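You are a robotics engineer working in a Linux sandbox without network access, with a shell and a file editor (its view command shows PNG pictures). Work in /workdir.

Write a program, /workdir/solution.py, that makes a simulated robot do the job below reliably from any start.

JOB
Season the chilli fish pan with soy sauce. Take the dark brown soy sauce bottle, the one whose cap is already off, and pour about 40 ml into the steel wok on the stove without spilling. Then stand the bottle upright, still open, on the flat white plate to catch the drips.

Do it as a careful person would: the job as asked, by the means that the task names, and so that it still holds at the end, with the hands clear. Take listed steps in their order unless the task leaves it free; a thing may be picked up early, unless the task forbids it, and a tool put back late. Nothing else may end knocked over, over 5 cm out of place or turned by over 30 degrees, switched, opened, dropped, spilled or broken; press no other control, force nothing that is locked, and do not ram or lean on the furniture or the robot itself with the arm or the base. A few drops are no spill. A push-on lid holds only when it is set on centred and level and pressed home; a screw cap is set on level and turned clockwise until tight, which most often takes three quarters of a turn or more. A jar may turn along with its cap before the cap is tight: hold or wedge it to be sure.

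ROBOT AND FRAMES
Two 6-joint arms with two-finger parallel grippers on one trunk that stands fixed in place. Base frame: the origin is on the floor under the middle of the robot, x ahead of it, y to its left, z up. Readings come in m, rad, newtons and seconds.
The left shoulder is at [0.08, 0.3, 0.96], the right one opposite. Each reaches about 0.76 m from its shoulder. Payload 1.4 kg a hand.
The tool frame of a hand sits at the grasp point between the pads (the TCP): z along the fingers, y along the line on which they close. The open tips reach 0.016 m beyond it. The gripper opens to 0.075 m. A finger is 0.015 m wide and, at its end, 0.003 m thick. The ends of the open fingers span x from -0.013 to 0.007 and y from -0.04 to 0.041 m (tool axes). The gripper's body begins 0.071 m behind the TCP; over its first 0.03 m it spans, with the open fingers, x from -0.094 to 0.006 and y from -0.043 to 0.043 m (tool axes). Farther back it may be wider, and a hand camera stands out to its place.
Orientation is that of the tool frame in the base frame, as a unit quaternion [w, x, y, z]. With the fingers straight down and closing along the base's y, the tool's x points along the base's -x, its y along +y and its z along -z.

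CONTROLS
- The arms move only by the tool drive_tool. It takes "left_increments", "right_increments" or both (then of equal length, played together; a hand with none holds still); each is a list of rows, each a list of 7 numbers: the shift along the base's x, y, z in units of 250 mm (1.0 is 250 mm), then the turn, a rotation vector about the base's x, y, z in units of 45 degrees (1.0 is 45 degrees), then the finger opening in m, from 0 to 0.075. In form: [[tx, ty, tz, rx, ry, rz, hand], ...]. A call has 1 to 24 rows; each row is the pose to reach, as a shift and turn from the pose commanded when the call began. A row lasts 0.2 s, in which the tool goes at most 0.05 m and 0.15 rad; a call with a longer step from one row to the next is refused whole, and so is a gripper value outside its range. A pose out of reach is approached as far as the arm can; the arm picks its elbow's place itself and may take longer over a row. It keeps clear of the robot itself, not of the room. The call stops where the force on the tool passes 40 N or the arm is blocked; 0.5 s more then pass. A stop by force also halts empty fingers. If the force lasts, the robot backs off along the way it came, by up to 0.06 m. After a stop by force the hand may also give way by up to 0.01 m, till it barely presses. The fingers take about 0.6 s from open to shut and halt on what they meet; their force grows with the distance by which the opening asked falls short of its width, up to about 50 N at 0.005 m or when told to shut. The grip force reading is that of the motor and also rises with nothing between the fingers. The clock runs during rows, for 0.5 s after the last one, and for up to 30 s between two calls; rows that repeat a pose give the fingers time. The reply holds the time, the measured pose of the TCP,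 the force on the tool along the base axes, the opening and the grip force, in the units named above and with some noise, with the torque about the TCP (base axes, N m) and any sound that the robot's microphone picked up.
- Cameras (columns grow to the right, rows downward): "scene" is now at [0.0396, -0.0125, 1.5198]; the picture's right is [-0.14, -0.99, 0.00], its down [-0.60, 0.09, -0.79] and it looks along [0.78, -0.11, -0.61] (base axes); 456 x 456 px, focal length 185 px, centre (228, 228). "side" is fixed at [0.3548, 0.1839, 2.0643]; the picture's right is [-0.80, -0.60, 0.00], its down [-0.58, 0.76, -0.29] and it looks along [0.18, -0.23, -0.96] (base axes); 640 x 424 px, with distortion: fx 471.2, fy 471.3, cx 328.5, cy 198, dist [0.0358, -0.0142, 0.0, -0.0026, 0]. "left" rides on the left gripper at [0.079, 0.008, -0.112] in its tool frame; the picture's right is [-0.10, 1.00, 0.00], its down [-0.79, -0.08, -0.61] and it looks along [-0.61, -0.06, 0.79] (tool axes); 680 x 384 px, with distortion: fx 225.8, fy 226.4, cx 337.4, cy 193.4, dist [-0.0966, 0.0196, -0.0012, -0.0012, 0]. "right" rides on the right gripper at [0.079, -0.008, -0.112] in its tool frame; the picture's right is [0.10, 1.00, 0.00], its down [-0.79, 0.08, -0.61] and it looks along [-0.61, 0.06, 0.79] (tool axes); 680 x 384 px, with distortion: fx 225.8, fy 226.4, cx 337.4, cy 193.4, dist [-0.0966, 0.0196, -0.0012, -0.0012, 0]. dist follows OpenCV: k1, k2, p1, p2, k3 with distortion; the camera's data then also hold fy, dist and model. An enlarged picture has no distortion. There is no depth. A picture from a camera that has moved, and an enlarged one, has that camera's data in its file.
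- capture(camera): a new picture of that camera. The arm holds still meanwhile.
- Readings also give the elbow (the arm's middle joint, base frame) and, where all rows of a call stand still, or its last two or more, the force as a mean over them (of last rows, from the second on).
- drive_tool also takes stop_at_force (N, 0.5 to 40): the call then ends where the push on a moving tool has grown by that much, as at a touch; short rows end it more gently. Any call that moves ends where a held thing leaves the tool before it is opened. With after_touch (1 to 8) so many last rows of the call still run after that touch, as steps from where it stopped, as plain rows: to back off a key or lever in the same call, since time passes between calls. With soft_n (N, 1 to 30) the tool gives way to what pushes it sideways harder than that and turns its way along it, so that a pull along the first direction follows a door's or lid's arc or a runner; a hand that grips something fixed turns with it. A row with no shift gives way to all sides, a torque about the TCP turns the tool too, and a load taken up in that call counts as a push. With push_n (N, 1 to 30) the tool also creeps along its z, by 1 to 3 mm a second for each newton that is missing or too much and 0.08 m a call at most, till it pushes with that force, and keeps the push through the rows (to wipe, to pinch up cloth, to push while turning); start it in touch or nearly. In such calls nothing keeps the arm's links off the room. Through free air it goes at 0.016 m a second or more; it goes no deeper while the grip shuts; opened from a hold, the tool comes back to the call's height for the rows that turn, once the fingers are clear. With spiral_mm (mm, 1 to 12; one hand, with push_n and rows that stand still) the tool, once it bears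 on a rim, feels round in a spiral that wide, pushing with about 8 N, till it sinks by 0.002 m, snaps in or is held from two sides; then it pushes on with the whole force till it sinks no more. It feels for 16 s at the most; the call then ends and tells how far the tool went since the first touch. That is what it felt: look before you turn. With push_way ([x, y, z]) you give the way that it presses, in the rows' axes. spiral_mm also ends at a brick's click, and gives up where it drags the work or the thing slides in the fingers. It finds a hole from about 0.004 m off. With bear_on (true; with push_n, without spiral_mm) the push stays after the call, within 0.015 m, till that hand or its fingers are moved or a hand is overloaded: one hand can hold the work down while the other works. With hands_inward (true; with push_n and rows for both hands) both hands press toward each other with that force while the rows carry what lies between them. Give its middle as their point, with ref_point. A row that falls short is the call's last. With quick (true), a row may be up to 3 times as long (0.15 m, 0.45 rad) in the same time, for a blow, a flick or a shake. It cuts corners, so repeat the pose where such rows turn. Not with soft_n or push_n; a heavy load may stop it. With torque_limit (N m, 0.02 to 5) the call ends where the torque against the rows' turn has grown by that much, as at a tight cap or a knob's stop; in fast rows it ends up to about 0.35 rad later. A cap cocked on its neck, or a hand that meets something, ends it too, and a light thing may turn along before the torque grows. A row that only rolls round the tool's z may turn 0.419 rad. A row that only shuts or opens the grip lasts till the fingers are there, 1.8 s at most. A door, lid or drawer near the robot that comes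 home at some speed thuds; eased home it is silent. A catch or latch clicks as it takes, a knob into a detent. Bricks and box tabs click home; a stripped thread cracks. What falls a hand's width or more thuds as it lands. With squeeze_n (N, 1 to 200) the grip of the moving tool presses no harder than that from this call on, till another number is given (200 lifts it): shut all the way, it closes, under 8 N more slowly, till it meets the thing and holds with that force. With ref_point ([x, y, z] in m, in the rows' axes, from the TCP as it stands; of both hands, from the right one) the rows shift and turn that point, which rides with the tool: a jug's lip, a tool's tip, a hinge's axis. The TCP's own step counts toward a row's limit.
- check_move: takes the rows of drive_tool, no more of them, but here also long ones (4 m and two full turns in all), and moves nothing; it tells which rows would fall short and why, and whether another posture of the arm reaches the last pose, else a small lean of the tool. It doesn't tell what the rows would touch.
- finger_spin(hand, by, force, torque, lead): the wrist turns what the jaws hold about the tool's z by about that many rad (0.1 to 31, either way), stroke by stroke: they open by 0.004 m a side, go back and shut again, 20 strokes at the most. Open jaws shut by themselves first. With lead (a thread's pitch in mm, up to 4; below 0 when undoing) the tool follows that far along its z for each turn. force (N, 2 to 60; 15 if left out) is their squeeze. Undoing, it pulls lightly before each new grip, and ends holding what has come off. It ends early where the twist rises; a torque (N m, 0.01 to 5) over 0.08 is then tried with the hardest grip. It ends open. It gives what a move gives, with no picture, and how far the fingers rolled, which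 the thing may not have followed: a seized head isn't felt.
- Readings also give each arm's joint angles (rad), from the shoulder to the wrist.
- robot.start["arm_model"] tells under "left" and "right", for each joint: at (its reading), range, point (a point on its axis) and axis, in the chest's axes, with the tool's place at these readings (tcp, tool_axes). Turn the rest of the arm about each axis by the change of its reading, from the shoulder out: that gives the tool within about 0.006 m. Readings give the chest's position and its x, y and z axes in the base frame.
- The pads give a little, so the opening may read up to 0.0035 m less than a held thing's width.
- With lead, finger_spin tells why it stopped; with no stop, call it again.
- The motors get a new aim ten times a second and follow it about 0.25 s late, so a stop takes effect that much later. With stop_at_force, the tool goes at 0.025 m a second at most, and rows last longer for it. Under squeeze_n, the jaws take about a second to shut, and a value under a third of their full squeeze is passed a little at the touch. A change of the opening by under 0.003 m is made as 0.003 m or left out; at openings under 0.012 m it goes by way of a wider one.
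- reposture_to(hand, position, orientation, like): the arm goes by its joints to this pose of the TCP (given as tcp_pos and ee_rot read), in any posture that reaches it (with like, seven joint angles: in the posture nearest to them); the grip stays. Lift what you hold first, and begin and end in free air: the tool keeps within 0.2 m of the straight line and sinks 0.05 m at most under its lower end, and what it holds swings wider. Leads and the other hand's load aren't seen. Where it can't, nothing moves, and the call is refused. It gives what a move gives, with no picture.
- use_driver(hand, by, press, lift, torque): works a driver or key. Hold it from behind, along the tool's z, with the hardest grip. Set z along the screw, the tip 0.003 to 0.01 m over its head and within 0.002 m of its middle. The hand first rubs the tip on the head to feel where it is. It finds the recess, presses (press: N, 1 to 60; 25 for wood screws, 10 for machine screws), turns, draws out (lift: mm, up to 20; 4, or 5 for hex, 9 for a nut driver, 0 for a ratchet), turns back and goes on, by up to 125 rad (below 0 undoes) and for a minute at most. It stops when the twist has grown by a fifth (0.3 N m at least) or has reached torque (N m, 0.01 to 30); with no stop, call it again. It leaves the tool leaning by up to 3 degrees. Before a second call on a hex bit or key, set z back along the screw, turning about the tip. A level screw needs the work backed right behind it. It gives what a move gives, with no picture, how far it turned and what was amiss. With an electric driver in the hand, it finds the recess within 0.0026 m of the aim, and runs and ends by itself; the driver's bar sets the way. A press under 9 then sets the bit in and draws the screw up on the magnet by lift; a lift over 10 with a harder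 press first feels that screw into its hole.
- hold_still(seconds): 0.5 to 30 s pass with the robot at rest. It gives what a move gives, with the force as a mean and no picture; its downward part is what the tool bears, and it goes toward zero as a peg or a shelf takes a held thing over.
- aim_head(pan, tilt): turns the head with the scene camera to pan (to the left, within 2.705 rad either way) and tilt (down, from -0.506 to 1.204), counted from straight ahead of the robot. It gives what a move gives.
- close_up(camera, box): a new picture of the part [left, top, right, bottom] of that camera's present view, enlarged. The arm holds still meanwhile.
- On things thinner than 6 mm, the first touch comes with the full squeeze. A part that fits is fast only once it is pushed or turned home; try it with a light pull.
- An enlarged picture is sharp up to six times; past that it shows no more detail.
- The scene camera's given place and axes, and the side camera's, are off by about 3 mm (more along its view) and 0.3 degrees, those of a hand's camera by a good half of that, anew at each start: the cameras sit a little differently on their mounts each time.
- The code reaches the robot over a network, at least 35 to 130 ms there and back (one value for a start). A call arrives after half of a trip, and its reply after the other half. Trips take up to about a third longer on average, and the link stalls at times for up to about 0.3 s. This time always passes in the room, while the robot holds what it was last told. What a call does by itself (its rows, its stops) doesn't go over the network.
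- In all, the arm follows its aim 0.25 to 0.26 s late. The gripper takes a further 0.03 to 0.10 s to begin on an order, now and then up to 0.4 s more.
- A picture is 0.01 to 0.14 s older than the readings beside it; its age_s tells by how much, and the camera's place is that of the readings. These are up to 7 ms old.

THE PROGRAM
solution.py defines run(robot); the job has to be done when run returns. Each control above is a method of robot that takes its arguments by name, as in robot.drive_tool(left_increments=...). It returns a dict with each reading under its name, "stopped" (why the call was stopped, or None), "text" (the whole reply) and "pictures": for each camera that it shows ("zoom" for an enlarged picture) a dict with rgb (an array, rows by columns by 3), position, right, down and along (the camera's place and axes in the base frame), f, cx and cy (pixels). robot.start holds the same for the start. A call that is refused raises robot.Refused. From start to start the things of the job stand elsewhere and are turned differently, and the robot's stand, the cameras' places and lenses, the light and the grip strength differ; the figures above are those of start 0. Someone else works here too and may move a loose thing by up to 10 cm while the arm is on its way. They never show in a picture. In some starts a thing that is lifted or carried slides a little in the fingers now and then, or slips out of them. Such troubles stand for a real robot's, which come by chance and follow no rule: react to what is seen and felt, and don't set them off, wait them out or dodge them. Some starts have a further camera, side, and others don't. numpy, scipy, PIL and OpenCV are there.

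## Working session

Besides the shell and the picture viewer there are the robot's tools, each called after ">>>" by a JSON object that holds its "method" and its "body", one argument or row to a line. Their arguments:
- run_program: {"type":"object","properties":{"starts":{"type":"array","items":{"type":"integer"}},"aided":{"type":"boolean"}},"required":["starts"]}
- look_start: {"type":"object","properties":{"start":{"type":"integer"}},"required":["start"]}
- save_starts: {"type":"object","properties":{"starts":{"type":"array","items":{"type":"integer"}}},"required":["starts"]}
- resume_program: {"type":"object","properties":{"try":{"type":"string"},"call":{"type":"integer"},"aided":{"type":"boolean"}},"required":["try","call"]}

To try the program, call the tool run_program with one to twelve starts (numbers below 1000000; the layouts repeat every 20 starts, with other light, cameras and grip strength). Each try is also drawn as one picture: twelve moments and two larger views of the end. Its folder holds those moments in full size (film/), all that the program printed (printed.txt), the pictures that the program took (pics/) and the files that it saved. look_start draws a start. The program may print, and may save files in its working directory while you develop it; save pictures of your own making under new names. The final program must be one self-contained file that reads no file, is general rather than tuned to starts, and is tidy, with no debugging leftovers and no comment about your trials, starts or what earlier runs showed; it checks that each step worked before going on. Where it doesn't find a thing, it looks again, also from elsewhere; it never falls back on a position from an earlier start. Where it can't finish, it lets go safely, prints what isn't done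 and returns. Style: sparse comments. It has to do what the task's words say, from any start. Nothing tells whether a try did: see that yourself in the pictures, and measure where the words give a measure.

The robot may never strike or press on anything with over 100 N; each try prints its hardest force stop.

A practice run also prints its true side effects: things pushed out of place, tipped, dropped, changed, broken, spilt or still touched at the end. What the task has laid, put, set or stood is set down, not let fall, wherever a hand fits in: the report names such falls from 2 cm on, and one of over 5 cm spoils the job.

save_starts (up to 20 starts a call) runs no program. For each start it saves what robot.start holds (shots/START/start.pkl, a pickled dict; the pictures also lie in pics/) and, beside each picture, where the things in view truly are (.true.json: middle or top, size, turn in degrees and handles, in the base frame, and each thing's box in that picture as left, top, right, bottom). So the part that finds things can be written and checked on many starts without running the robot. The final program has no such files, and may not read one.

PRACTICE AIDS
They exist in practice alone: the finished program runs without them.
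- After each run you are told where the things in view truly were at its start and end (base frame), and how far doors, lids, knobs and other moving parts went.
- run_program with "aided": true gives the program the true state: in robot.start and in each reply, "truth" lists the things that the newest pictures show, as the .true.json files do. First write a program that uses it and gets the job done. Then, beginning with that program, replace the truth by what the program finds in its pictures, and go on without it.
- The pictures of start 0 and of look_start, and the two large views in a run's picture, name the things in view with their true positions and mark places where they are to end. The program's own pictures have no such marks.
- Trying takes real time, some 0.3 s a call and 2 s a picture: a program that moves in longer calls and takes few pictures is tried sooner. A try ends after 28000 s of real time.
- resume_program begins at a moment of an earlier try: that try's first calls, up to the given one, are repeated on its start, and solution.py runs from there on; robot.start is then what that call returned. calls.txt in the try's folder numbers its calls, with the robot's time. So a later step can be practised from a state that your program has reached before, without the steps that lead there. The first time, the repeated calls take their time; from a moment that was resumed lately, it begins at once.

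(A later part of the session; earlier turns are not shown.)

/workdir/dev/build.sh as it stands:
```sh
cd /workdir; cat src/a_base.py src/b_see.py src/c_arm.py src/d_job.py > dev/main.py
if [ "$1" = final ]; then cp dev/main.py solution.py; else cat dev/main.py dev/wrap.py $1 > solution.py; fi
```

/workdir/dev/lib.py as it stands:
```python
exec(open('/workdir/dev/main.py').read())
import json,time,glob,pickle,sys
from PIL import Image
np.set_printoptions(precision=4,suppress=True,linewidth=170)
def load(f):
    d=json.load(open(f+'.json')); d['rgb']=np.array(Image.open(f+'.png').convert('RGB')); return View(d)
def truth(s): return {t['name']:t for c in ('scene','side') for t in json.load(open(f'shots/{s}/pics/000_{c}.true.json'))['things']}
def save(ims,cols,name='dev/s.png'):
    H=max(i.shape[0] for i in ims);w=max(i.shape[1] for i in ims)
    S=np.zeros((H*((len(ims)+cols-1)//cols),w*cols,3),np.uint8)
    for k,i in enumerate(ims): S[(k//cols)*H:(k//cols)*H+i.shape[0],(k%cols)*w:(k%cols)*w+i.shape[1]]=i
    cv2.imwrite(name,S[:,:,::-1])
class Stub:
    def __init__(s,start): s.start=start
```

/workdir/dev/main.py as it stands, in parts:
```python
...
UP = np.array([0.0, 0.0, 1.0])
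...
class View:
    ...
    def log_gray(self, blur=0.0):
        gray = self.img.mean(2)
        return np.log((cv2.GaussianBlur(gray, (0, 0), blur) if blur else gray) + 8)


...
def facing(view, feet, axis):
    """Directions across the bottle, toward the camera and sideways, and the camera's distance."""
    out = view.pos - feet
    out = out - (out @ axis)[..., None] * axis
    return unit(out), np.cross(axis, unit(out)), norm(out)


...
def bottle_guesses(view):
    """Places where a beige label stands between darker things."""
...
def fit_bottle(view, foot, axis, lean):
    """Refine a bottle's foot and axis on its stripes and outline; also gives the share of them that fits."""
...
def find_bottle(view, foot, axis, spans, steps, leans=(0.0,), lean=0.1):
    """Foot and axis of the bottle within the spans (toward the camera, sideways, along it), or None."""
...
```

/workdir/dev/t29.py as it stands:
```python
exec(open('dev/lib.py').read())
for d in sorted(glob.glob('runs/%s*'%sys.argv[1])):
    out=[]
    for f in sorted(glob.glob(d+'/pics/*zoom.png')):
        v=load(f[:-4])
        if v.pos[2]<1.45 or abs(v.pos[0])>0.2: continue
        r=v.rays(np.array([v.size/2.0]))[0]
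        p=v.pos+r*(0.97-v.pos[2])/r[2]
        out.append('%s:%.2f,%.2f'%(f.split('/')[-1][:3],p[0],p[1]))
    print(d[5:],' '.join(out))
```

>>> {"method": "run_program", "body": {
  "starts": [120,121,122,123,124,125,126,127,128,129]
}}

```text
start 120: the program ran to its end; ended at 78 s after 71 calls; force stops 0; side effects: none; picture: runs/019_start120/film.png
truly, at the start (base frame, m): soy sauce bottle middle [0.402, 0.114, 0.994], turned -46.0 degrees; steel kadai middle [0.722, -0.11, 1.076], turned -89.0 degrees; serving plate middle [0.65, 0.15, 0.92], turned -90.0 degrees; back left burner knob middle [0.572, -0.255, 0.954], turned to 0.0 degrees (shut 0.0, open 170.0); back right burner knob middle [0.572, -0.388, 0.954], turned to 0.0 degrees (shut 0.0, open 170.0); front left burner knob middle [0.572, -0.122, 0.954], turned to 0.0 degrees (shut 0.0, open 170.0); bottle cap middle [0.55, 0.45, 0.918], turned -90.0 degrees; front right burner knob middle [0.572, -0.521, 0.954], turned to 0.0 degrees (shut 0.0, open 170.0); igniter button middle [0.59, -0.057, 0.951], slid to -0.0 (shut 0.0, open 0.006); top drawer unit drawer middle [0.612, 0.385, 0.779], slid to 0.0 (shut 0.0, open 0.475); pan support middle [0.717, -0.425, 1.012], turned -41.0 degrees; small burner head middle [0.717, -0.425, 1.008], turned -40.0 degrees; steel skimmer middle [0.658, -0.165, 1.103], turned -142.0 degrees; tablespoon middle [0.53, 0.65, 0.919], turned -90.0 degrees; pan support middle [0.722, -0.11, 1.012], turned -43.0 degrees; second drawer unit drawer middle [0.612, 0.385, 0.635], slid to 0.0 (shut 0.0, open 0.475)
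truly, at the end (base frame, m): soy sauce bottle middle [0.409, 0.113, 0.994], turned -44.0 degrees; steel kadai middle [0.722, -0.11, 1.076], turned -89.0 degrees; serving plate middle [0.65, 0.15, 0.92], turned -90.0 degrees; back left burner knob middle [0.572, -0.255, 0.954], turned to 0.0 degrees (shut 0.0, open 170.0); back right burner knob middle [0.572, -0.388, 0.954], turned to 0.0 degrees (shut 0.0, open 170.0); front left burner knob middle [0.572, -0.122, 0.954], turned to 0.0 degrees (shut 0.0, open 170.0); front right burner knob middle [0.572, -0.521, 0.954], turned to 0.0 degrees (shut 0.0, open 170.0); igniter button middle [0.59, -0.057, 0.951], slid to -0.0 (shut 0.0, open 0.006); pan support middle [0.717, -0.425, 1.012], turned -41.0 degrees; small burner head middle [0.717, -0.425, 1.008], turned -40.0 degrees; steel skimmer middle [0.658, -0.165, 1.103], turned -142.0 degrees; pan support middle [0.722, -0.11, 1.012], turned -43.0 degrees
truly, parts that move: back left burner knob turns from 0 (shut) to 170 (open) degrees: 0 at the start, 0 to 0 on the way, 0 at the end; back right burner knob turns from 0 (shut) to 170 (open) degrees: 0 at the start, 0 to 0 on the way, 0 at the end; front left burner knob turns from 0 (shut) to 170 (open) degrees: 0 at the start, 0 to 0 on the way, 0 at the end; front right burner knob turns from 0 (shut) to 170 (open) degrees: 0 at the start, 0 to 0 on the way, 0 at the end; igniter button slides from 0 (shut) to 6 (open) mm: -0 at the start, -0 to -0 on the way, -0 at the end; top drawer unit drawer slides from 0 (shut) to 475 (open) mm: 0 at the start, 0 to 0 on the way, 0 at the end; second drawer unit drawer slides from 0 (shut) to 475 (open) mm: 0 at the start, 0 to 0 on the way, 0 at the end
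Not done: the arm was stopped (stopped in row 1 (left hand): the arm was blocked; the commanded pose is now the measured one). Poured 0 of 40 ml; the bottle is not on the plate.

start 121: the program ran to its end; ended at 139 s after 161 calls; force stops 0; side effects: none; picture: runs/019_start121/film.png
truly, at the start (base frame, m): soy sauce bottle middle [0.424, 0.162, 0.994], turned 2.0 degrees; steel kadai middle [0.672, -0.06, 1.076], turned -89.0 degrees; serving plate middle [0.584, 0.268, 0.92], turned 168.0 degrees; back right burner knob middle [0.522, -0.338, 0.954], turned to 0.0 degrees (shut 0.0, open 170.0); back left burner knob middle [0.522, -0.205, 0.954], turned to 0.0 degrees (shut 0.0, open 170.0); front right burner knob middle [0.522, -0.471, 0.954], turned to 0.0 degrees (shut 0.0, open 170.0); bottle cap middle [0.5, 0.5, 0.918], turned -90.0 degrees; front left burner knob middle [0.522, -0.072, 0.954], turned to 0.0 degrees (shut 0.0, open 170.0); tablespoon middle [0.48, 0.7, 0.919], turned -90.0 degrees; igniter button middle [0.54, -0.007, 0.951], slid to -0.0 (shut 0.0, open 0.006); pan support middle [0.667, -0.375, 1.012], turned -41.0 degrees; small burner head middle [0.667, -0.375, 1.008], turned -40.0 degrees; top drawer unit drawer middle [0.562, 0.435, 0.779], slid to 0.0 (shut 0.0, open 0.475); steel skimmer middle [0.608, -0.115, 1.103], turned -142.0 degrees
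truly, at the end (base frame, m): soy sauce bottle middle [0.581, 0.266, 1.0], turned 19.0 degrees; steel kadai middle [0.672, -0.06, 1.076], turned -89.0 degrees; serving plate middle [0.584, 0.268, 0.92], turned 168.0 degrees; back right burner knob middle [0.522, -0.338, 0.954], turned to 0.0 degrees (shut 0.0, open 170.0); back left burner knob middle [0.522, -0.205, 0.954], turned to 0.0 degrees (shut 0.0, open 170.0); front right burner knob middle [0.522, -0.471, 0.954], turned to 0.0 degrees (shut 0.0, open 170.0); front left burner knob middle [0.522, -0.072, 0.954], turned to 0.0 degrees (shut 0.0, open 170.0); igniter button middle [0.54, -0.007, 0.951], slid to -0.0 (shut 0.0, open 0.006); bottle cap middle [0.5, 0.5, 0.918], turned -90.0 degrees; pan support middle [0.667, -0.375, 1.012], turned -41.0 degrees; small burner head middle [0.667, -0.375, 1.008], turned -40.0 degrees; steel skimmer middle [0.608, -0.115, 1.103], turned -142.0 degrees
truly, parts that move: back right burner knob turns from 0 (shut) to 170 (open) degrees: 0 at the start, 0 to 0 on the way, 0 at the end; back left burner knob turns from 0 (shut) to 170 (open) degrees: 0 at the start, 0 to 0 on the way, 0 at the end; front right burner knob turns from 0 (shut) to 170 (open) degrees: 0 at the start, 0 to 0 on the way, 0 at the end; front left burner knob turns from 0 (shut) to 170 (open) degrees: 0 at the start, 0 to 0 on the way, 0 at the end; igniter button slides from 0 (shut) to 6 (open) mm: -0 at the start, -0 to -0 on the way, -0 at the end; top drawer unit drawer slides from 0 (shut) to 475 (open) mm: 0 at the start, 0 to 0 on the way, 0 at the end
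Poured 39 of 120 ml.
Done: the bottle stands open on the plate.

start 122: the program ran to its end; ended at 132 s after 152 calls; force stops 0; side effects: none; picture: runs/019_start122/film.png
truly, at the start (base frame, m): soy sauce bottle middle [0.406, 0.158, 0.994], turned 43.0 degrees; steel kadai middle [0.672, -0.16, 1.076], turned -89.0 degrees; serving plate middle [0.58, 0.139, 0.92], turned -171.0 degrees; back left burner knob middle [0.522, -0.305, 0.954], turned to 0.0 degrees (shut 0.0, open 170.0); front left burner knob middle [0.522, -0.172, 0.954], turned to 0.0 degrees (shut 0.0, open 170.0); back right burner knob middle [0.522, -0.438, 0.954], turned to 0.0 degrees (shut 0.0, open 170.0); tablespoon middle [0.48, 0.6, 0.919], turned -90.0 degrees; bottle cap middle [0.5, 0.4, 0.918], turned -90.0 degrees; igniter button middle [0.54, -0.107, 0.951], slid to -0.0 (shut 0.0, open 0.006); front right burner knob middle [0.522, -0.571, 0.954], turned to 0.0 degrees (shut 0.0, open 170.0); steel skimmer middle [0.608, -0.215, 1.103], turned -142.0 degrees; pan support middle [0.672, -0.16, 1.012], turned -43.0 degrees; large burner head middle [0.672, -0.16, 1.008], turned -15.0 degrees; pan support middle [0.667, -0.475, 1.012], turned -41.0 degrees; small burner head middle [0.667, -0.475, 1.008], turned -40.0 degrees; top drawer unit drawer middle [0.562, 0.335, 0.779], slid to 0.0 (shut 0.0, open 0.475)
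truly, at the end (base frame, m): soy sauce bottle middle [0.583, 0.141, 1.0], turned 54.0 degrees; steel kadai middle [0.672, -0.16, 1.076], turned -89.0 degrees; serving plate middle [0.58, 0.139, 0.92], turned -171.0 degrees; back left burner knob middle [0.522, -0.305, 0.954], turned to 0.0 degrees (shut 0.0, open 170.0); front left burner knob middle [0.522, -0.172, 0.954], turned to 0.0 degrees (shut 0.0, open 170.0); back right burner knob middle [0.522, -0.438, 0.954], turned to 0.0 degrees (shut 0.0, open 170.0); igniter button middle [0.54, -0.107, 0.951], slid to -0.0 (shut 0.0, open 0.006); front right burner knob middle [0.522, -0.571, 0.954], turned to 0.0 degrees (shut 0.0, open 170.0); steel skimmer middle [0.608, -0.215, 1.103], turned -142.0 degrees; pan support middle [0.672, -0.16, 1.012], turned -43.0 degrees; large burner head middle [0.672, -0.16, 1.008], turned -15.0 degrees; pan support middle [0.667, -0.475, 1.012], turned -41.0 degrees; small burner head middle [0.667, -0.475, 1.008], turned -40.0 degrees
truly, parts that move: back left burner knob turns from 0 (shut) to 170 (open) degrees: 0 at the start, 0 to 0 on the way, 0 at the end; front left burner knob turns from 0 (shut) to 170 (open) degrees: 0 at the start, 0 to 0 on the way, 0 at the end; back right burner knob turns from 0 (shut) to 170 (open) degrees: 0 at the start, 0 to 0 on the way, 0 at the end; igniter button slides from 0 (shut) to 6 (open) mm: -0 at the start, -0 to -0 on the way, -0 at the end; front right burner knob turns from 0 (shut) to 170 (open) degrees: 0 at the start, 0 to 0 on the way, 0 at the end; top drawer unit drawer slides from 0 (shut) to 475 (open) mm: 0 at the start, 0 to 0 on the way, 0 at the end
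Poured 41 of 110 ml.
Done: the bottle stands open on the plate.

start 123: the program ran to its end; ended at 138 s after 169 calls; force stops 0; side effects: none; picture: runs/019_start123/film.png
truly, at the start (base frame, m): soy sauce bottle middle [0.386, 0.211, 0.994], turned 86.0 degrees; steel kadai middle [0.672, -0.06, 1.076], turned -89.0 degrees; serving plate middle [0.6, 0.2, 0.92], turned -90.0 degrees; back right burner knob middle [0.522, -0.338, 0.954], turned to 0.0 degrees (shut 0.0, open 170.0); back left burner knob middle [0.522, -0.205, 0.954], turned to 0.0 degrees (shut 0.0, open 170.0); front right burner knob middle [0.522, -0.471, 0.954], turned to 0.0 degrees (shut 0.0, open 170.0); bottle cap middle [0.5, 0.5, 0.918], turned -90.0 degrees; front left burner knob middle [0.522, -0.072, 0.954], turned to 0.0 degrees (shut 0.0, open 170.0); tablespoon middle [0.48, 0.7, 0.919], turned -90.0 degrees; igniter button middle [0.54, -0.007, 0.951], slid to -0.0 (shut 0.0, open 0.006); pan support middle [0.667, -0.375, 1.012], turned -41.0 degrees; small burner head middle [0.667, -0.375, 1.008], turned -40.0 degrees; top drawer unit drawer middle [0.562, 0.435, 0.779], slid to 0.0 (shut 0.0, open 0.475); steel skimmer middle [0.608, -0.115, 1.103], turned -142.0 degrees
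truly, at the end (base frame, m): soy sauce bottle middle [0.597, 0.198, 1.0], turned 91.0 degrees; steel kadai middle [0.672, -0.06, 1.076], turned -89.0 degrees; serving plate middle [0.6, 0.2, 0.92], turned -90.0 degrees; back right burner knob middle [0.522, -0.338, 0.954], turned to 0.0 degrees (shut 0.0, open 170.0); back left burner knob middle [0.522, -0.205, 0.954], turned to 0.0 degrees (shut 0.0, open 170.0); front right burner knob middle [0.522, -0.471, 0.954], turned to 0.0 degrees (shut 0.0, open 170.0); front left burner knob middle [0.522, -0.072, 0.954], turned to 0.0 degrees (shut 0.0, open 170.0); igniter button middle [0.54, -0.007, 0.951], slid to -0.0 (shut 0.0, open 0.006); pan support middle [0.667, -0.375, 1.012], turned -41.0 degrees; small burner head middle [0.667, -0.375, 1.008], turned -40.0 degrees; steel skimmer middle [0.608, -0.115, 1.103], turned -142.0 degrees
truly, parts that move: back right burner knob turns from 0 (shut) to 170 (open) degrees: 0 at the start, 0 to 0 on the way, 0 at the end; back left burner knob turns from 0 (shut) to 170 (open) degrees: 0 at the start, 0 to 0 on the way, 0 at the end; front right burner knob turns from 0 (shut) to 170 (open) degrees: 0 at the start, 0 to 0 on the way, 0 at the end; front left burner knob turns from 0 (shut) to 170 (open) degrees: 0 at the start, 0 to 0 on the way, 0 at the end; igniter button slides from 0 (shut) to 6 (open) mm: -0 at the start, -0 to -0 on the way, -0 at the end; top drawer unit drawer slides from 0 (shut) to 475 (open) mm: 0 at the start, 0 to 0 on the way, 0 at the end
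Poured 40 of 125 ml.
Done: the bottle stands open on the plate.

start 124: the program ran to its end; ended at 118 s after 139 calls; force stops 0; side effects: none; picture: runs/019_start124/film.png
truly, at the start (base frame, m): soy sauce bottle middle [0.391, 0.153, 0.994], turned -79.0 degrees; steel kadai middle [0.672, -0.06, 1.076], turned -89.0 degrees; serving plate middle [0.584, 0.255, 0.92], turned 74.0 degrees; back right burner knob middle [0.522, -0.338, 0.954], turned to 0.0 degrees (shut 0.0, open 170.0); back left burner knob middle [0.522, -0.205, 0.954], turned to 0.0 degrees (shut 0.0, open 170.0); front right burner knob middle [0.522, -0.471, 0.954], turned to 0.0 degrees (shut 0.0, open 170.0); bottle cap middle [0.5, 0.5, 0.918], turned -90.0 degrees; front left burner knob middle [0.522, -0.072, 0.954], turned to 0.0 degrees (shut 0.0, open 170.0); tablespoon middle [0.48, 0.7, 0.919], turned -90.0 degrees; igniter button middle [0.54, -0.007, 0.951], slid to -0.0 (shut 0.0, open 0.006); pan support middle [0.667, -0.375, 1.012], turned -41.0 degrees; small burner head middle [0.667, -0.375, 1.008], turned -40.0 degrees; top drawer unit drawer middle [0.562, 0.435, 0.779], slid to 0.0 (shut 0.0, open 0.475); steel skimmer middle [0.608, -0.115, 1.103], turned -142.0 degrees
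truly, at the end (base frame, m): soy sauce bottle middle [0.581, 0.252, 1.0], turned -59.0 degrees; steel kadai middle [0.672, -0.06, 1.076], turned -89.0 degrees; serving plate middle [0.584, 0.255, 0.92], turned 74.0 degrees; back right burner knob middle [0.522, -0.338, 0.954], turned to 0.0 degrees (shut 0.0, open 170.0); back left burner knob middle [0.522, -0.205, 0.954], turned to 0.0 degrees (shut 0.0, open 170.0); front right burner knob middle [0.522, -0.471, 0.954], turned to 0.0 degrees (shut 0.0, open 170.0); front left burner knob middle [0.522, -0.072, 0.954], turned to 0.0 degrees (shut 0.0, open 170.0); igniter button middle [0.54, -0.007, 0.951], slid to -0.0 (shut 0.0, open 0.006); bottle cap middle [0.5, 0.5, 0.918], turned -90.0 degrees; pan support middle [0.667, -0.375, 1.012], turned -41.0 degrees; small burner head middle [0.667, -0.375, 1.008], turned -40.0 degrees; steel skimmer middle [0.608, -0.115, 1.103], turned -142.0 degrees
truly, parts that move: back right burner knob turns from 0 (shut) to 170 (open) degrees: 0 at the start, 0 to 0 on the way, 0 at the end; back left burner knob turns from 0 (shut) to 170 (open) degrees: 0 at the start, 0 to 0 on the way, 0 at the end; front right burner knob turns from 0 (shut) to 170 (open) degrees: 0 at the start, 0 to 0 on the way, 0 at the end; front left burner knob turns from 0 (shut) to 170 (open) degrees: 0 at the start, 0 to 0 on the way, 0 at the end; igniter button slides from 0 (shut) to 6 (open) mm: -0 at the start, -0 to -0 on the way, -0 at the end; top drawer unit drawer slides from 0 (shut) to 475 (open) mm: 0 at the start, 0 to 0 on the way, 0 at the end
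Poured 39 of 122 ml.
Done: the bottle stands open on the plate.

start 125: the program ran to its end; ended at 13 s after 16 calls; force stops 0; side effects: none; picture: runs/019_start125/film.png
truly, at the start (base frame, m): soy sauce bottle middle [0.374, 0.179, 0.994], turned -33.0 degrees; steel kadai middle [0.672, -0.06, 1.076], turned -89.0 degrees; serving plate middle [0.586, 0.213, 0.92], turned 95.0 degrees; back right burner knob middle [0.522, -0.338, 0.954], turned to 0.0 degrees (shut 0.0, open 170.0); back left burner knob middle [0.522, -0.205, 0.954], turned to 0.0 degrees (shut 0.0, open 170.0); front right burner knob middle [0.522, -0.471, 0.954], turned to 0.0 degrees (shut 0.0, open 170.0); bottle cap middle [0.5, 0.5, 0.918], turned -90.0 degrees; front left burner knob middle [0.522, -0.072, 0.954], turned to 0.0 degrees (shut 0.0, open 170.0); tablespoon middle [0.48, 0.7, 0.919], turned -90.0 degrees; igniter button middle [0.54, -0.007, 0.951], slid to -0.0 (shut 0.0, open 0.006); pan support middle [0.667, -0.375, 1.012], turned -41.0 degrees; small burner head middle [0.667, -0.375, 1.008], turned -40.0 degrees; top drawer unit drawer middle [0.562, 0.435, 0.779], slid to 0.0 (shut 0.0, open 0.475); steel skimmer middle [0.608, -0.115, 1.103], turned -142.0 degrees
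truly, at the end (base frame, m): soy sauce bottle middle [0.374, 0.179, 0.994], turned -33.0 degrees; steel kadai middle [0.672, -0.06, 1.076], turned -89.0 degrees; serving plate middle [0.586, 0.213, 0.92], turned 95.0 degrees; back right burner knob middle [0.522, -0.338, 0.954], turned to 0.0 degrees (shut 0.0, open 170.0); back left burner knob middle [0.522, -0.205, 0.954], turned to 0.0 degrees (shut 0.0, open 170.0); front right burner knob middle [0.522, -0.471, 0.954], turned to 0.0 degrees (shut 0.0, open 170.0); front left burner knob middle [0.522, -0.072, 0.954], turned to 0.0 degrees (shut 0.0, open 170.0); igniter button middle [0.54, -0.007, 0.951], slid to -0.0 (shut 0.0, open 0.006); pan support middle [0.667, -0.375, 1.012], turned -41.0 degrees; small burner head middle [0.667, -0.375, 1.008], turned -40.0 degrees; steel skimmer middle [0.608, -0.115, 1.103], turned -142.0 degrees
truly, parts that move: back right burner knob turns from 0 (shut) to 170 (open) degrees: 0 at the start, 0 to 0 on the way, 0 at the end; back left burner knob turns from 0 (shut) to 170 (open) degrees: 0 at the start, 0 to 0 on the way, 0 at the end; front right burner knob turns from 0 (shut) to 170 (open) degrees: 0 at the start, 0 to 0 on the way, 0 at the end; front left burner knob turns from 0 (shut) to 170 (open) degrees: 0 at the start, 0 to 0 on the way, 0 at the end; igniter button slides from 0 (shut) to 6 (open) mm: -0 at the start, -0 to -0 on the way, -0 at the end; top drawer unit drawer slides from 0 (shut) to 475 (open) mm: 0 at the start, 0 to 0 on the way, 0 at the end
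Not done: the left arm doesn't reach [0.94 0.62 1.17]. Poured 0 of 40 ml; the bottle is not on the plate.

start 126: the program ran to its end; ended at 131 s after 159 calls; force stops 0; side effects: none; picture: runs/019_start126/film.png
truly, at the start (base frame, m): soy sauce bottle middle [0.502, -0.093, 0.994], turned -111.0 degrees; steel kadai middle [0.433, -0.518, 1.076], turned -134.0 degrees; serving plate middle [0.551, -0.26, 0.92], turned -45.0 degrees; igniter button middle [0.377, -0.387, 0.951], slid to -0.0 (shut 0.0, open 0.006); front left burner knob middle [0.318, -0.42, 0.954], turned to 0.0 degrees (shut 0.0, open 170.0); steel skimmer middle [0.348, -0.511, 1.103], turned 173.0 degrees; large burner head middle [0.433, -0.518, 1.008], turned -60.0 degrees; pan support middle [0.433, -0.518, 1.012], turned -88.0 degrees; back left burner knob middle [0.224, -0.514, 0.954], turned to 0.0 degrees (shut 0.0, open 170.0); chopped garlic bowl middle [0.672, -0.396, 0.929], turned -135.0 degrees; back right burner knob middle [0.13, -0.608, 0.954], turned to 0.0 degrees (shut 0.0, open 170.0); salt pot lid middle [0.806, -0.361, 0.984], turned -135.0 degrees; gas stove middle [0.42, -0.719, 0.958], turned -135.0 degrees; salt pot middle [0.806, -0.361, 0.941], turned -127.0 degrees; bottle cap middle [0.707, 0.0, 0.918], turned -135.0 degrees
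truly, at the end (base frame, m): soy sauce bottle middle [0.555, -0.26, 1.0], turned -142.0 degrees; steel kadai middle [0.433, -0.518, 1.076], turned -134.0 degrees; serving plate middle [0.551, -0.26, 0.92], turned -45.0 degrees; front left burner knob middle [0.318, -0.42, 0.954], turned to 0.0 degrees (shut 0.0, open 170.0); steel skimmer middle [0.348, -0.511, 1.103], turned 173.0 degrees; back left burner knob middle [0.224, -0.514, 0.954], turned to 0.0 degrees (shut 0.0, open 170.0); back right burner knob middle [0.13, -0.608, 0.954], turned to 0.0 degrees (shut 0.0, open 170.0)
truly, parts that move: igniter button slides from 0 (shut) to 6 (open) mm: -0 at the start, -0 to -0 on the way, -0 at the end; front left burner knob turns from 0 (shut) to 170 (open) degrees: 0 at the start, 0 to 0 on the way, 0 at the end; back left burner knob turns from 0 (shut) to 170 (open) degrees: 0 at the start, 0 to 0 on the way, 0 at the end; back right burner knob turns from 0 (shut) to 170 (open) degrees: 0 at the start, 0 to 0 on the way, 0 at the end; top drawer unit drawer slides from 0 (shut) to 475 (open) mm: 0 at the start, 0 to 0 on the way, 0 at the end; second drawer unit drawer slides from 0 (shut) to 475 (open) mm: 0 at the start, 0 to 0 on the way, 0 at the end
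Poured 45 of 104 ml.
Done: the bottle stands open on the plate.

start 127: the program ran to its end; ended at 118 s after 148 calls; force stops 0; side effects: none; picture: runs/019_start127/film.png
truly, at the start (base frame, m): soy sauce bottle middle [0.562, -0.039, 0.994], turned 101.0 degrees; steel kadai middle [0.468, -0.482, 1.076], turned -134.0 degrees; serving plate middle [0.624, -0.214, 0.92], turned 140.0 degrees; front left burner knob middle [0.354, -0.385, 0.954], turned to 0.0 degrees (shut 0.0, open 170.0); igniter button middle [0.413, -0.352, 0.951], slid to -0.0 (shut 0.0, open 0.006); back left burner knob middle [0.259, -0.479, 0.954], turned to 0.0 degrees (shut 0.0, open 170.0); steel skimmer middle [0.383, -0.476, 1.103], turned 173.0 degrees; large burner head middle [0.468, -0.482, 1.008], turned -60.0 degrees; pan support middle [0.468, -0.482, 1.012], turned -88.0 degrees; back right burner knob middle [0.165, -0.573, 0.954], turned to 0.0 degrees (shut 0.0, open 170.0); small burner head middle [0.242, -0.702, 1.008], turned -85.0 degrees; pan support middle [0.242, -0.702, 1.012], turned -86.0 degrees; gas stove middle [0.455, -0.683, 0.958], turned -135.0 degrees; chopped garlic bowl middle [0.707, -0.361, 0.929], turned -135.0 degrees; front right burner knob middle [0.071, -0.667, 0.954], turned to 0.0 degrees (shut 0.0, open 170.0)
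truly, at the end (base frame, m): soy sauce bottle middle [0.629, -0.212, 1.0], turned 70.0 degrees; steel kadai middle [0.468, -0.482, 1.076], turned -134.0 degrees; serving plate middle [0.624, -0.214, 0.92], turned 140.0 degrees; front left burner knob middle [0.354, -0.385, 0.954], turned to 0.0 degrees (shut 0.0, open 170.0); steel skimmer middle [0.383, -0.476, 1.103], turned 173.0 degrees; back left burner knob middle [0.259, -0.479, 0.954], turned to 0.0 degrees (shut 0.0, open 170.0); pan support middle [0.468, -0.482, 1.012], turned -88.0 degrees; back right burner knob middle [0.165, -0.573, 0.954], turned to 0.0 degrees (shut 0.0, open 170.0)
truly, parts that move: front left burner knob turns from 0 (shut) to 170 (open) degrees: 0 at the start, 0 to 0 on the way, 0 at the end; igniter button slides from 0 (shut) to 6 (open) mm: -0 at the start, -0 to -0 on the way, -0 at the end; back left burner knob turns from 0 (shut) to 170 (open) degrees: 0 at the start, 0 to 0 on the way, 0 at the end; back right burner knob turns from 0 (shut) to 170 (open) degrees: 0 at the start, 0 to 0 on the way, 0 at the end; front right burner knob turns from 0 (shut) to 170 (open) degrees: 0 at the start, 0 to 0 on the way, 0 at the end; top drawer unit drawer slides from 0 (shut) to 475 (open) mm: 0 at the start, 0 to 0 on the way, 0 at the end; second drawer unit drawer slides from 0 (shut) to 475 (open) mm: 0 at the start, 0 to 0 on the way, 0 at the end
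Poured 39 of 116 ml.
Done: the bottle stands open on the plate.

start 128: the program ran to its end; ended at 141 s after 172 calls; force stops 0; side effects: none; picture: runs/019_start128/film.png
truly, at the start (base frame, m): soy sauce bottle middle [0.351, 0.2, 0.994], turned -4.0 degrees; steel kadai middle [0.672, -0.11, 1.076], turned -89.0 degrees; serving plate middle [0.59, 0.175, 0.92], turned -180.0 degrees; back left burner knob middle [0.522, -0.255, 0.954], turned to 0.0 degrees (shut 0.0, open 170.0); back right burner knob middle [0.522, -0.388, 0.954], turned to 0.0 degrees (shut 0.0, open 170.0); bottle cap middle [0.5, 0.45, 0.918], turned -90.0 degrees; front left burner knob middle [0.522, -0.122, 0.954], turned to 0.0 degrees (shut 0.0, open 170.0); tablespoon middle [0.48, 0.65, 0.919], turned -90.0 degrees; front right burner knob middle [0.522, -0.521, 0.954], turned to 0.0 degrees (shut 0.0, open 170.0); igniter button middle [0.54, -0.057, 0.951], slid to -0.0 (shut 0.0, open 0.006); pan support middle [0.667, -0.425, 1.012], turned -41.0 degrees; small burner head middle [0.667, -0.425, 1.008], turned -40.0 degrees; steel skimmer middle [0.608, -0.165, 1.103], turned -142.0 degrees; top drawer unit drawer middle [0.562, 0.385, 0.779], slid to 0.0 (shut 0.0, open 0.475); pan support middle [0.672, -0.11, 1.012], turned -43.0 degrees; large burner head middle [0.672, -0.11, 1.008], turned -15.0 degrees
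truly, at the end (base frame, m): soy sauce bottle middle [0.594, 0.177, 1.0], turned -3.0 degrees; steel kadai middle [0.672, -0.11, 1.076], turned -89.0 degrees; serving plate middle [0.59, 0.175, 0.92], turned -180.0 degrees; back left burner knob middle [0.522, -0.255, 0.954], turned to 0.0 degrees (shut 0.0, open 170.0); back right burner knob middle [0.522, -0.388, 0.954], turned to 0.0 degrees (shut 0.0, open 170.0); front left burner knob middle [0.522, -0.122, 0.954], turned to 0.0 degrees (shut 0.0, open 170.0); front right burner knob middle [0.522, -0.521, 0.954], turned to 0.0 degrees (shut 0.0, open 170.0); igniter button middle [0.54, -0.057, 0.951], slid to -0.0 (shut 0.0, open 0.006); bottle cap middle [0.5, 0.45, 0.918], turned -90.0 degrees; pan support middle [0.667, -0.425, 1.012], turned -41.0 degrees; small burner head middle [0.667, -0.425, 1.008], turned -40.0 degrees; steel skimmer middle [0.608, -0.165, 1.103], turned -142.0 degrees; pan support middle [0.672, -0.11, 1.012], turned -43.0 degrees; large burner head middle [0.672, -0.11, 1.008], turned -15.0 degrees
truly, parts that move: back left burner knob turns from 0 (shut) to 170 (open) degrees: 0 at the start, 0 to 0 on the way, 0 at the end; back right burner knob turns from 0 (shut) to 170 (open) degrees: 0 at the start, 0 to 0 on the way, 0 at the end; front left burner knob turns from 0 (shut) to 170 (open) degrees: 0 at the start, 0 to 0 on the way, 0 at the end; front right burner knob turns from 0 (shut) to 170 (open) degrees: 0 at the start, 0 to 0 on the way, 0 at the end; igniter button slides from 0 (shut) to 6 (open) mm: -0 at the start, -0 to -0 on the way, -0 at the end; top drawer unit drawer slides from 0 (shut) to 475 (open) mm: 0 at the start, 0 to 0 on the way, 0 at the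 end
The bottle slid in the fingers; taking it anew.
Poured 39 of 100 ml.
Done: the bottle stands open on the plate.

start 129: the program ran to its end; ended at 125 s after 155 calls; force stops 0; side effects: none; picture: runs/019_start129/film.png
truly, at the start (base frame, m): soy sauce bottle middle [0.411, 0.205, 0.994], turned -75.0 degrees; steel kadai middle [0.672, -0.01, 1.076], turned -89.0 degrees; serving plate middle [0.584, 0.276, 0.92], turned 14.0 degrees; back right burner knob middle [0.522, -0.288, 0.954], turned to 0.0 degrees (shut 0.0, open 170.0); front right burner knob middle [0.522, -0.421, 0.954], turned to 0.0 degrees (shut 0.0, open 170.0); back left burner knob middle [0.522, -0.155, 0.954], turned to 0.0 degrees (shut 0.0, open 170.0); bottle cap middle [0.5, 0.55, 0.918], turned -90.0 degrees; front left burner knob middle [0.522, -0.022, 0.954], turned to 0.0 degrees (shut 0.0, open 170.0); tablespoon middle [0.48, 0.75, 0.919], turned -90.0 degrees; pan support middle [0.667, -0.325, 1.012], turned -41.0 degrees; small burner head middle [0.667, -0.325, 1.008], turned -40.0 degrees; top drawer unit drawer middle [0.562, 0.485, 0.779], slid to 0.0 (shut 0.0, open 0.475); igniter button middle [0.54, 0.043, 0.951], slid to -0.0 (shut 0.0, open 0.006); steel skimmer middle [0.608, -0.065, 1.103], turned -142.0 degrees
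truly, at the end (base frame, m): soy sauce bottle middle [0.586, 0.274, 1.0], turned -73.0 degrees; steel kadai middle [0.672, -0.01, 1.076], turned -89.0 degrees; serving plate middle [0.584, 0.276, 0.92], turned 14.0 degrees; back right burner knob middle [0.522, -0.288, 0.954], turned to 0.0 degrees (shut 0.0, open 170.0); front right burner knob middle [0.522, -0.421, 0.954], turned to 0.0 degrees (shut 0.0, open 170.0); back left burner knob middle [0.522, -0.155, 0.954], turned to 0.0 degrees (shut 0.0, open 170.0); front left burner knob middle [0.522, -0.022, 0.954], turned to 0.0 degrees (shut 0.0, open 170.0); pan support middle [0.667, -0.325, 1.012], turned -41.0 degrees; small burner head middle [0.667, -0.325, 1.008], turned -40.0 degrees; igniter button middle [0.54, 0.043, 0.951], slid to -0.0 (shut 0.0, open 0.006); bottle cap middle [0.5, 0.55, 0.918], turned -90.0 degrees; steel skimmer middle [0.608, -0.065, 1.103], turned -142.0 degrees
truly, parts that move: back right burner knob turns from 0 (shut) to 170 (open) degrees: 0 at the start, 0 to 0 on the way, 0 at the end; front right burner knob turns from 0 (shut) to 170 (open) degrees: 0 at the start, 0 to 0 on the way, 0 at the end; back left burner knob turns from 0 (shut) to 170 (open) degrees: 0 at the start, 0 to 0 on the way, 0 at the end; front left burner knob turns from 0 (shut) to 170 (open) degrees: 0 at the start, 0 to 0 on the way, 0 at the end; top drawer unit drawer slides from 0 (shut) to 475 (open) mm: 0 at the start, 0 to 0 on the way, 0 at the end; igniter button slides from 0 (shut) to 6 (open) mm: -0 at the start, -0 to -0 on the way, -0 at the end
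Poured 37 of 115 ml.
Done: the bottle stands open on the plate.
```

```bash
cd /workdir; cat runs/019_start125/calls.txt | tr '\n' ';'; echo; ls runs/019_start125/pics | grep png | tr '\n' ' '; echo; python dev/t29.py 019_start125;  cat runs/019_start120/calls.txt | tr '\n' ';'; echo; ls runs/019_start120/pics | grep png | tr '\n' ' '; python dev/t29.py 019_start120
```

```text
1 0.1 s capture;2 0.3 s close_up;3 0.6 s close_up;4 0.8 s close_up;5 1.0 s close_up;6 1.2 s close_up;7 1.4 s close_up;8 1.5 s capture;9 1.7 s close_up;10 1.8 s capture;11 2.0 s close_up;12 6.2 s drive_tool;13 11.4 s drive_tool;14 11.5 s close_up;15 11.6 s close_up;16 13.2 s drive_tool;
000_left.png 000_right.png 000_scene.png 000_side.png 001_scene.png 002_zoom.png 003_zoom.png 004_zoom.png 005_zoom.png 006_zoom.png 007_zoom.png 008_scene.png 009_zoom.png 010_scene.png 011_zoom.png 015_zoom.png 016_zoom.png 
019_start125 002:0.38,0.19 003:0.82,0.76 004:0.75,0.55 005:0.78,0.56 006:0.61,-0.52 007:0.89,0.69 009:0.53,0.19 011:0.84,-0.08 015:0.84,-0.08 016:0.84,-0.08
1 0.1 s capture;2 0.3 s close_up;3 0.5 s capture;4 0.7 s close_up;5 0.8 s capture;6 1.0 s close_up;7 4.6 s drive_tool;8 7.9 s drive_tool;9 8.0 s close_up;10 8.1 s close_up;11 10.3 s drive_tool;12 10.3 s close_up;13 11.6 s drive_tool;14 11.6 s close_up;15 13.7 s drive_tool;16 13.8 s capture;17 15.1 s drive_tool;18 15.1 s capture;19 16.3 s drive_tool;20 16.4 s capture;21 17.6 s drive_tool;22 17.6 s capture;23 19.6 s drive_tool;24 19.7 s capture;25 22.5 s drive_tool;26 22.5 s capture;27 28.7 s drive_tool;28 31.2 s drive_tool;29 32.6 s hold_still;30 34.5 s drive_tool;31 35.9 s hold_still;32 35.9 s close_up;33 36.0 s capture;34 37.4 s hold_still;35 37.5 s capture;36 37.5 s close_up;37 38.5 s drive_tool;38 39.9 s hold_still;39 39.9 s capture;40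 40.0 s close_up;41 41.0 s drive_tool;42 42.3 s hold_still;43 42.4 s capture;44 42.5 s close_up;45 43.6 s drive_tool;46 45.4 s hold_still;47 45.4 s capture;48 45.5 s close_up;49 46.8 s drive_tool;50 48.4 s drive_tool;51 50.9 s hold_still;52 51.0 s close_up;53 51.0 s capture;54 56.8 s drive_tool;55 60.3 s drive_tool;56 60.4 s capture;57 60.5 s capture;58 64.5 s drive_tool;59 65.2 s drive_tool;60 66.0 s drive_tool;61 66.7 s drive_tool;62 67.5 s drive_tool;63 68.2 s drive_tool;64 69.0 s drive_tool;65 69.7 s drive_tool;66 70.5 s drive_tool;67 72.2 s drive_tool;68 74.1 s drive_tool;69 75.8 s drive_tool;70 77.0 s drive_tool;71 77.7 s drive_tool;
000_left.png 000_right.png 000_scene.png 000_side.png 001_scene.png 002_zoom.png 003_scene.png 004_zoom.png 005_scene.png 006_zoom.png 010_zoom.png 011_zoom.png 013_zoom.png 015_zoom.png 018_left.png 020_left.png 022_left.png 024_left.png 027_left.png 029_left.png 037_zoom.png 038_left.png 040_left.png 041_zoom.png 045_left.png 046_zoom.png 049_left.png 050_zoom.png 054_left.png 055_zoom.png 060_zoom.png 061_left.png 065_left.png 066_left.png 019_start120 002:0.40,0.12 004:0.57,0.15 006:0.90,-0.12 010:0.91,-0.11 011:0.91,-0.11 013:0.40,0.12 015:0.40,0.12 037:0.91,-0.11 060:0.58,0.15
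```

View /workdir/runs/019_start120/film.png

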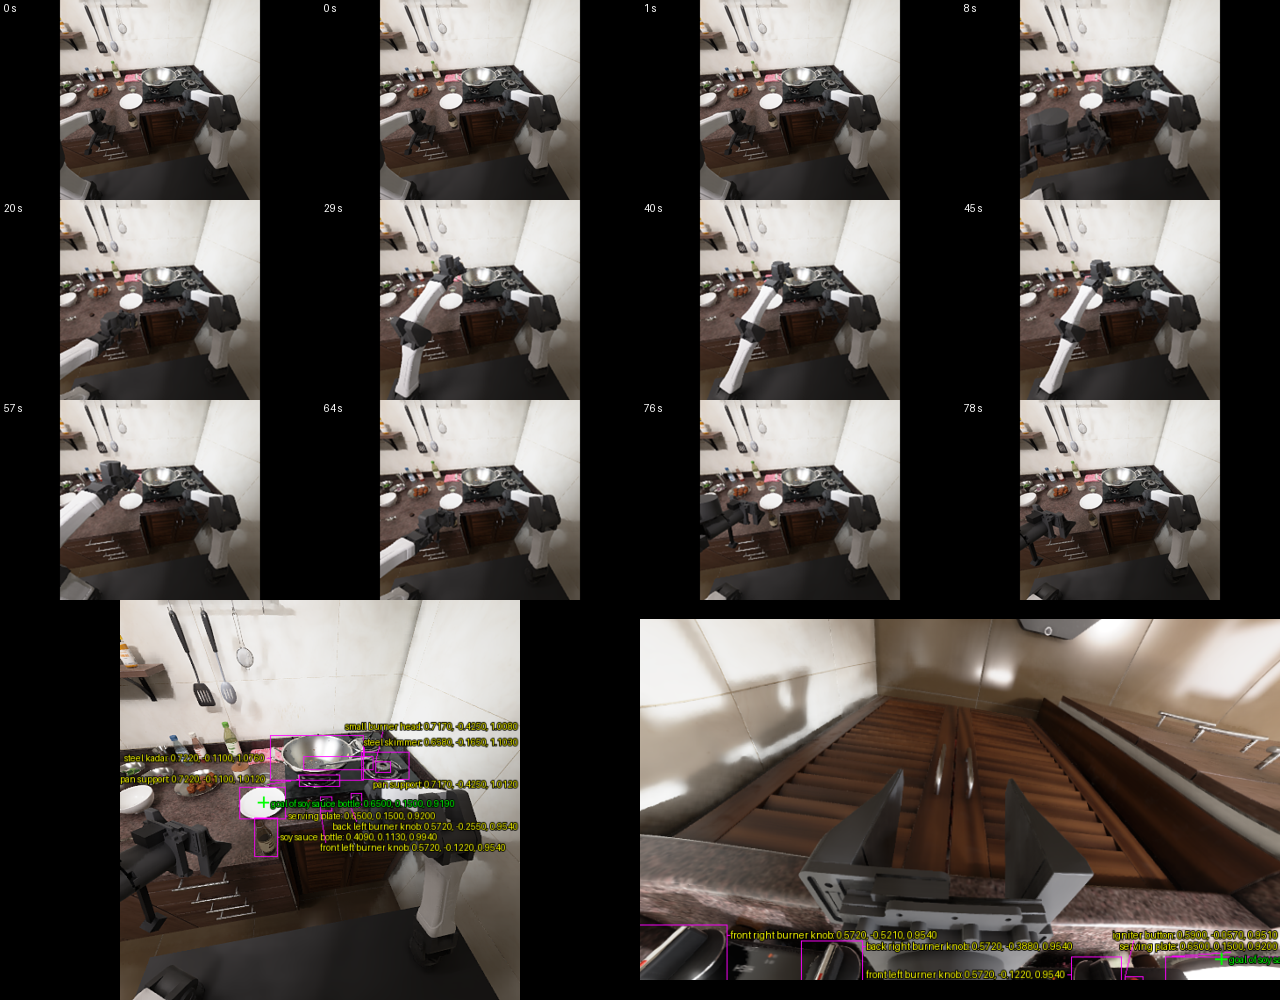

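```bash
cd /workdir; cat > dev/t31.py <<'EOF'
exec(open('dev/lib.py').read())
d='runs/019_start125/pics/'
ims=[]
v=load(d+'001_scene'); gs=bottle_guesses(v); print(np.array(gs))
for n,g in zip(range(2,8),gs):
    v=load(d+'%03d_zoom'%n)
    gray,(front,side,_)=v.log_gray(),facing(v,g,UP)
    r=find_bottle(v,g,UP,(0.11,0.11,0),(0.001,0.002,1),lean=0.005)
    print(n,r, r and fit_bottle(v,*r,0.005)[2])
    if n in (2,7): ims.append(cv2.resize(v.img.astype(np.uint8),(400,400)))
print(fit_bottle(load(d+'002_zoom'),np.array([0.374,0.179,0.91]),UP,0.005))
ims.append(cv2.resize(load(d+'001_scene').img.astype(np.uint8),(400,400)))
d='runs/019_start120/pics/'
for n in ('037_zoom','054_left','055_zoom'):
    im=load(d+n).img.astype(np.uint8); ims.append(cv2.resize(im,(400,int(400*im.shape[0]/im.shape[1]))))
save(ims,3)
EOF
python dev/t31.py
```

```text
[[ 0.375  0.185  0.91 ]
 [ 0.82   0.755  0.91 ]
 [ 0.745  0.55   0.91 ]
 [ 0.78   0.56   0.91 ]
 [ 0.61  -0.52   0.91 ]
 [ 0.88   0.685  0.91 ]]
2 None None
3 None None
4 None None
5 None None
6 None None
7 [array([1.0079, 0.6471, 0.9126]), array([-0.0066, -0.003 ,  1.    ])] 1.0
(array([0.382 , 0.185 , 0.9037]), array([-0.0589, -0.028 ,  0.9979]), np.float64(0.42857142857142855))
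```

View /workdir/dev/s.png

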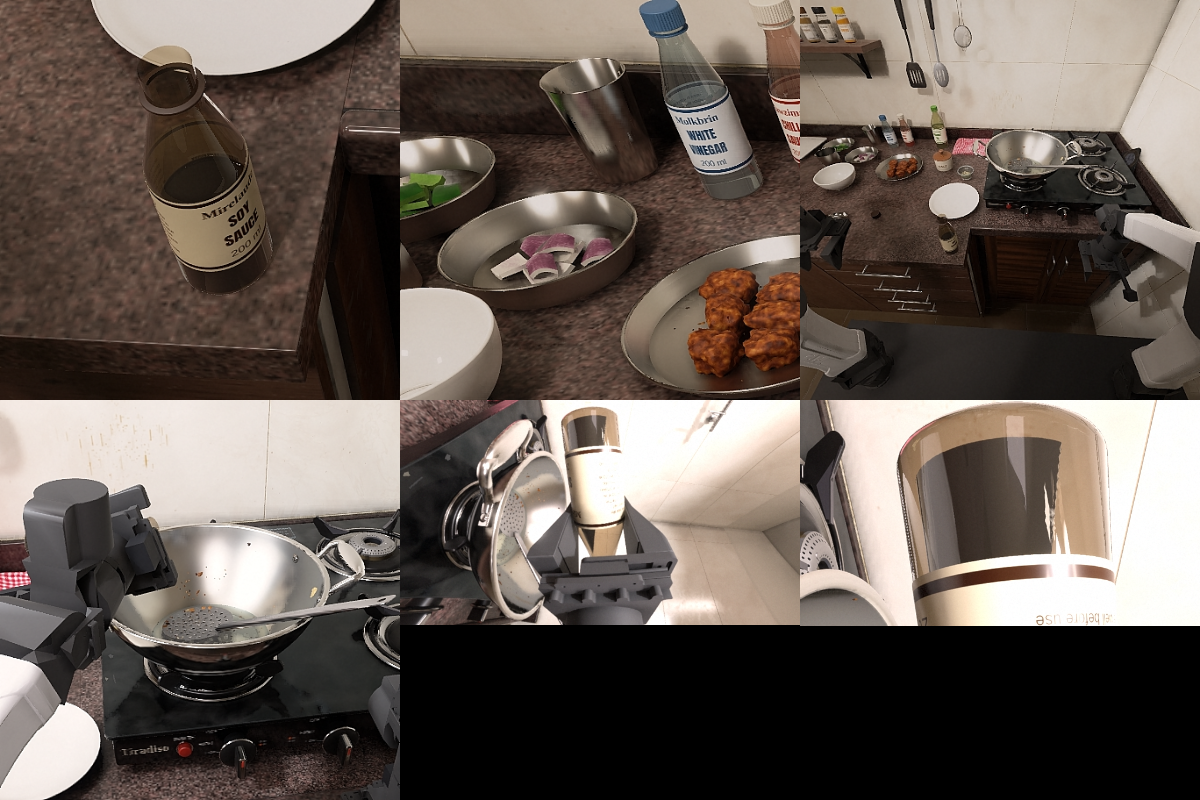

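```bash
cd /workdir; cp solution.py dev/solution_v19.py; cat dev/wrap.py; cat dev/trace.py; sh dev/build.sh
```

```text
# ---- dev logging
import pickle as _pk, sys as _sys, traceback as _tb
_LOG=[]; _N=[0]; _job=[None]
class _Proxy:
    def __init__(s,r): s._r=r; s.start=r.start; s.Refused=r.Refused
    def __getattr__(s,name):
        def f(**kw):
            _N[0]+=1; r=getattr(s._r,name)(**kw); a=_job[0] and _job[0].arm
            st=[fr.name for fr in _tb.extract_stack()[-9:-1]]
            _LOG.append(dict(n=_N[0],call=name,kw=kw,stack=st,reply={k:v for k,v in r.items() if k!='pictures'},offset=a and np.r_[a.offset,a.shift],held=a and a.held))
            return r
        return f
def _spy(name,keep=lambda a:None):
    g=globals(); fn=g[name]
    def f(*a,**k):
        r=fn(*a,**k); _LOG.append(dict(n=_N[0],fn=name,args=keep(a),out=r)); return r
    g[name]=f
for _n in ('fit_disc','find_skimmer','find_bottle','fit_bottle'): _spy(_n,lambda a:a[1:3])
_spy('see_sauce',lambda a:(a[1:],a[0].pos,a[0].axes)); _spy('plan_pour'); _spy('best_azimuth')
_run=run; _init=Job.__init__
def _i(s,r): _job[0]=s; _init(s,r)
Job.__init__=_i
def run(robot):
    try: _run(_Proxy(robot))
    finally: _pk.dump(dict(start={k:v for k,v in robot.start.items()},log=_LOG),open('log.pkl','wb'))
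exec(open('dev/lib.py').read())
def rd(run):
    D=pickle.load(open(f'runs/{run}/log.pkl','rb')); return D['start'],D['log']
def side_of(L):
    for e in L:
        if e.get('call')=='drive_tool': return 'left' if 'left_increments' in e['kw'] else 'right'
def bt(r,name='soy sauce bottle'):
    return next((t for t in r.get('truth') or [] if t['name']==name),None)
if __name__=='__main__':
  run=sys.argv[1]; lo,hi=(int(sys.argv[2]),int(sys.argv[3])) if len(sys.argv)>2 else (0,9999)
  st,L=rd(run); side=side_of(L); arm=Arm(Stub(st),side); t=0
  for e in L:
    if 'call' in e:
        r=e['reply']
        if e['offset'] is not None: arm.offset=e['offset'][:6]; arm.shift=np.r_[e['offset'][6:],0,0,0][:3]
        if side+'_joint angles' in r: arm.read=np.array(r[side+'_joint angles'])[arm.used]; t=r['clock']; F=r[side+'_ft_force']; gap=r[side+'_finger_gap']
    if not lo<=e['n']<=hi: continue
    if 'call' in e:
        who=[s for s in e['stack'] if s not in ('f','run','drive','sweep','follow','<lambda>','_run','confirm','zoom','search')][-3:]
        if e['call']=='drive_tool':
            rows=np.array(e['kw'][side+'_increments']); p,R=arm.fk(arm.q)[:2]
            s='%d t%.1f %s n%d d%s p%s'%(e['n'],t,'.'.join(who),len(rows),(rows[-1,:3]*250).round(0).astype(int),(p*1000).round(0).astype(int))
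            if e['held']: f,a=arm.placed(e['held']); s+=' foot z%.1f tilt %.1f'%(f[2]*1000,np.degrees(angle_between(a,UP)))
            s+=' Fz%.1f g%.1f'%(F[2],gap*1000)
            ex={k:v for k,v in r.items() if 'reach' in k or 'sound' in k or (k=='stopped' and v)}
            if 'gauge_below_brim' not in who and 'trickle' not in who or ex: print(s,ex or '')
        elif e['call']=='capture' and e['held'] and bt(r) and 'gauge' not in e['stack']:
            f,a=arm.placed(e['held']); print('  ',e['n'],'true-est',((bt(r)['centre']-f-0.084*a)*1000).round(0),'tilt',bt(r)['tilt'],round(np.degrees(angle_between(a,UP)),1))
        last=e
    elif e['fn']=='see_sauce':
        (f,a,up),_,_=e['args']; b=bt(last['reply'])
        print('  %d t%.1f tilt %.1f (%s) ml %s'%(e['n'],t,np.degrees(angle_between(a,up)),b and b['tilt'],e['out'] and round(e['out'],1)),last['stack'][-4])
    elif e['fn'] in('fit_disc','find_skimmer','find_bottle'): print('  ',e['n'],e['fn'],e['out'] and [np.round(x,3) for x in e['out']])
  print('offset',np.degrees(arm.offset).round(1),(arm.shift*1000).round())
```

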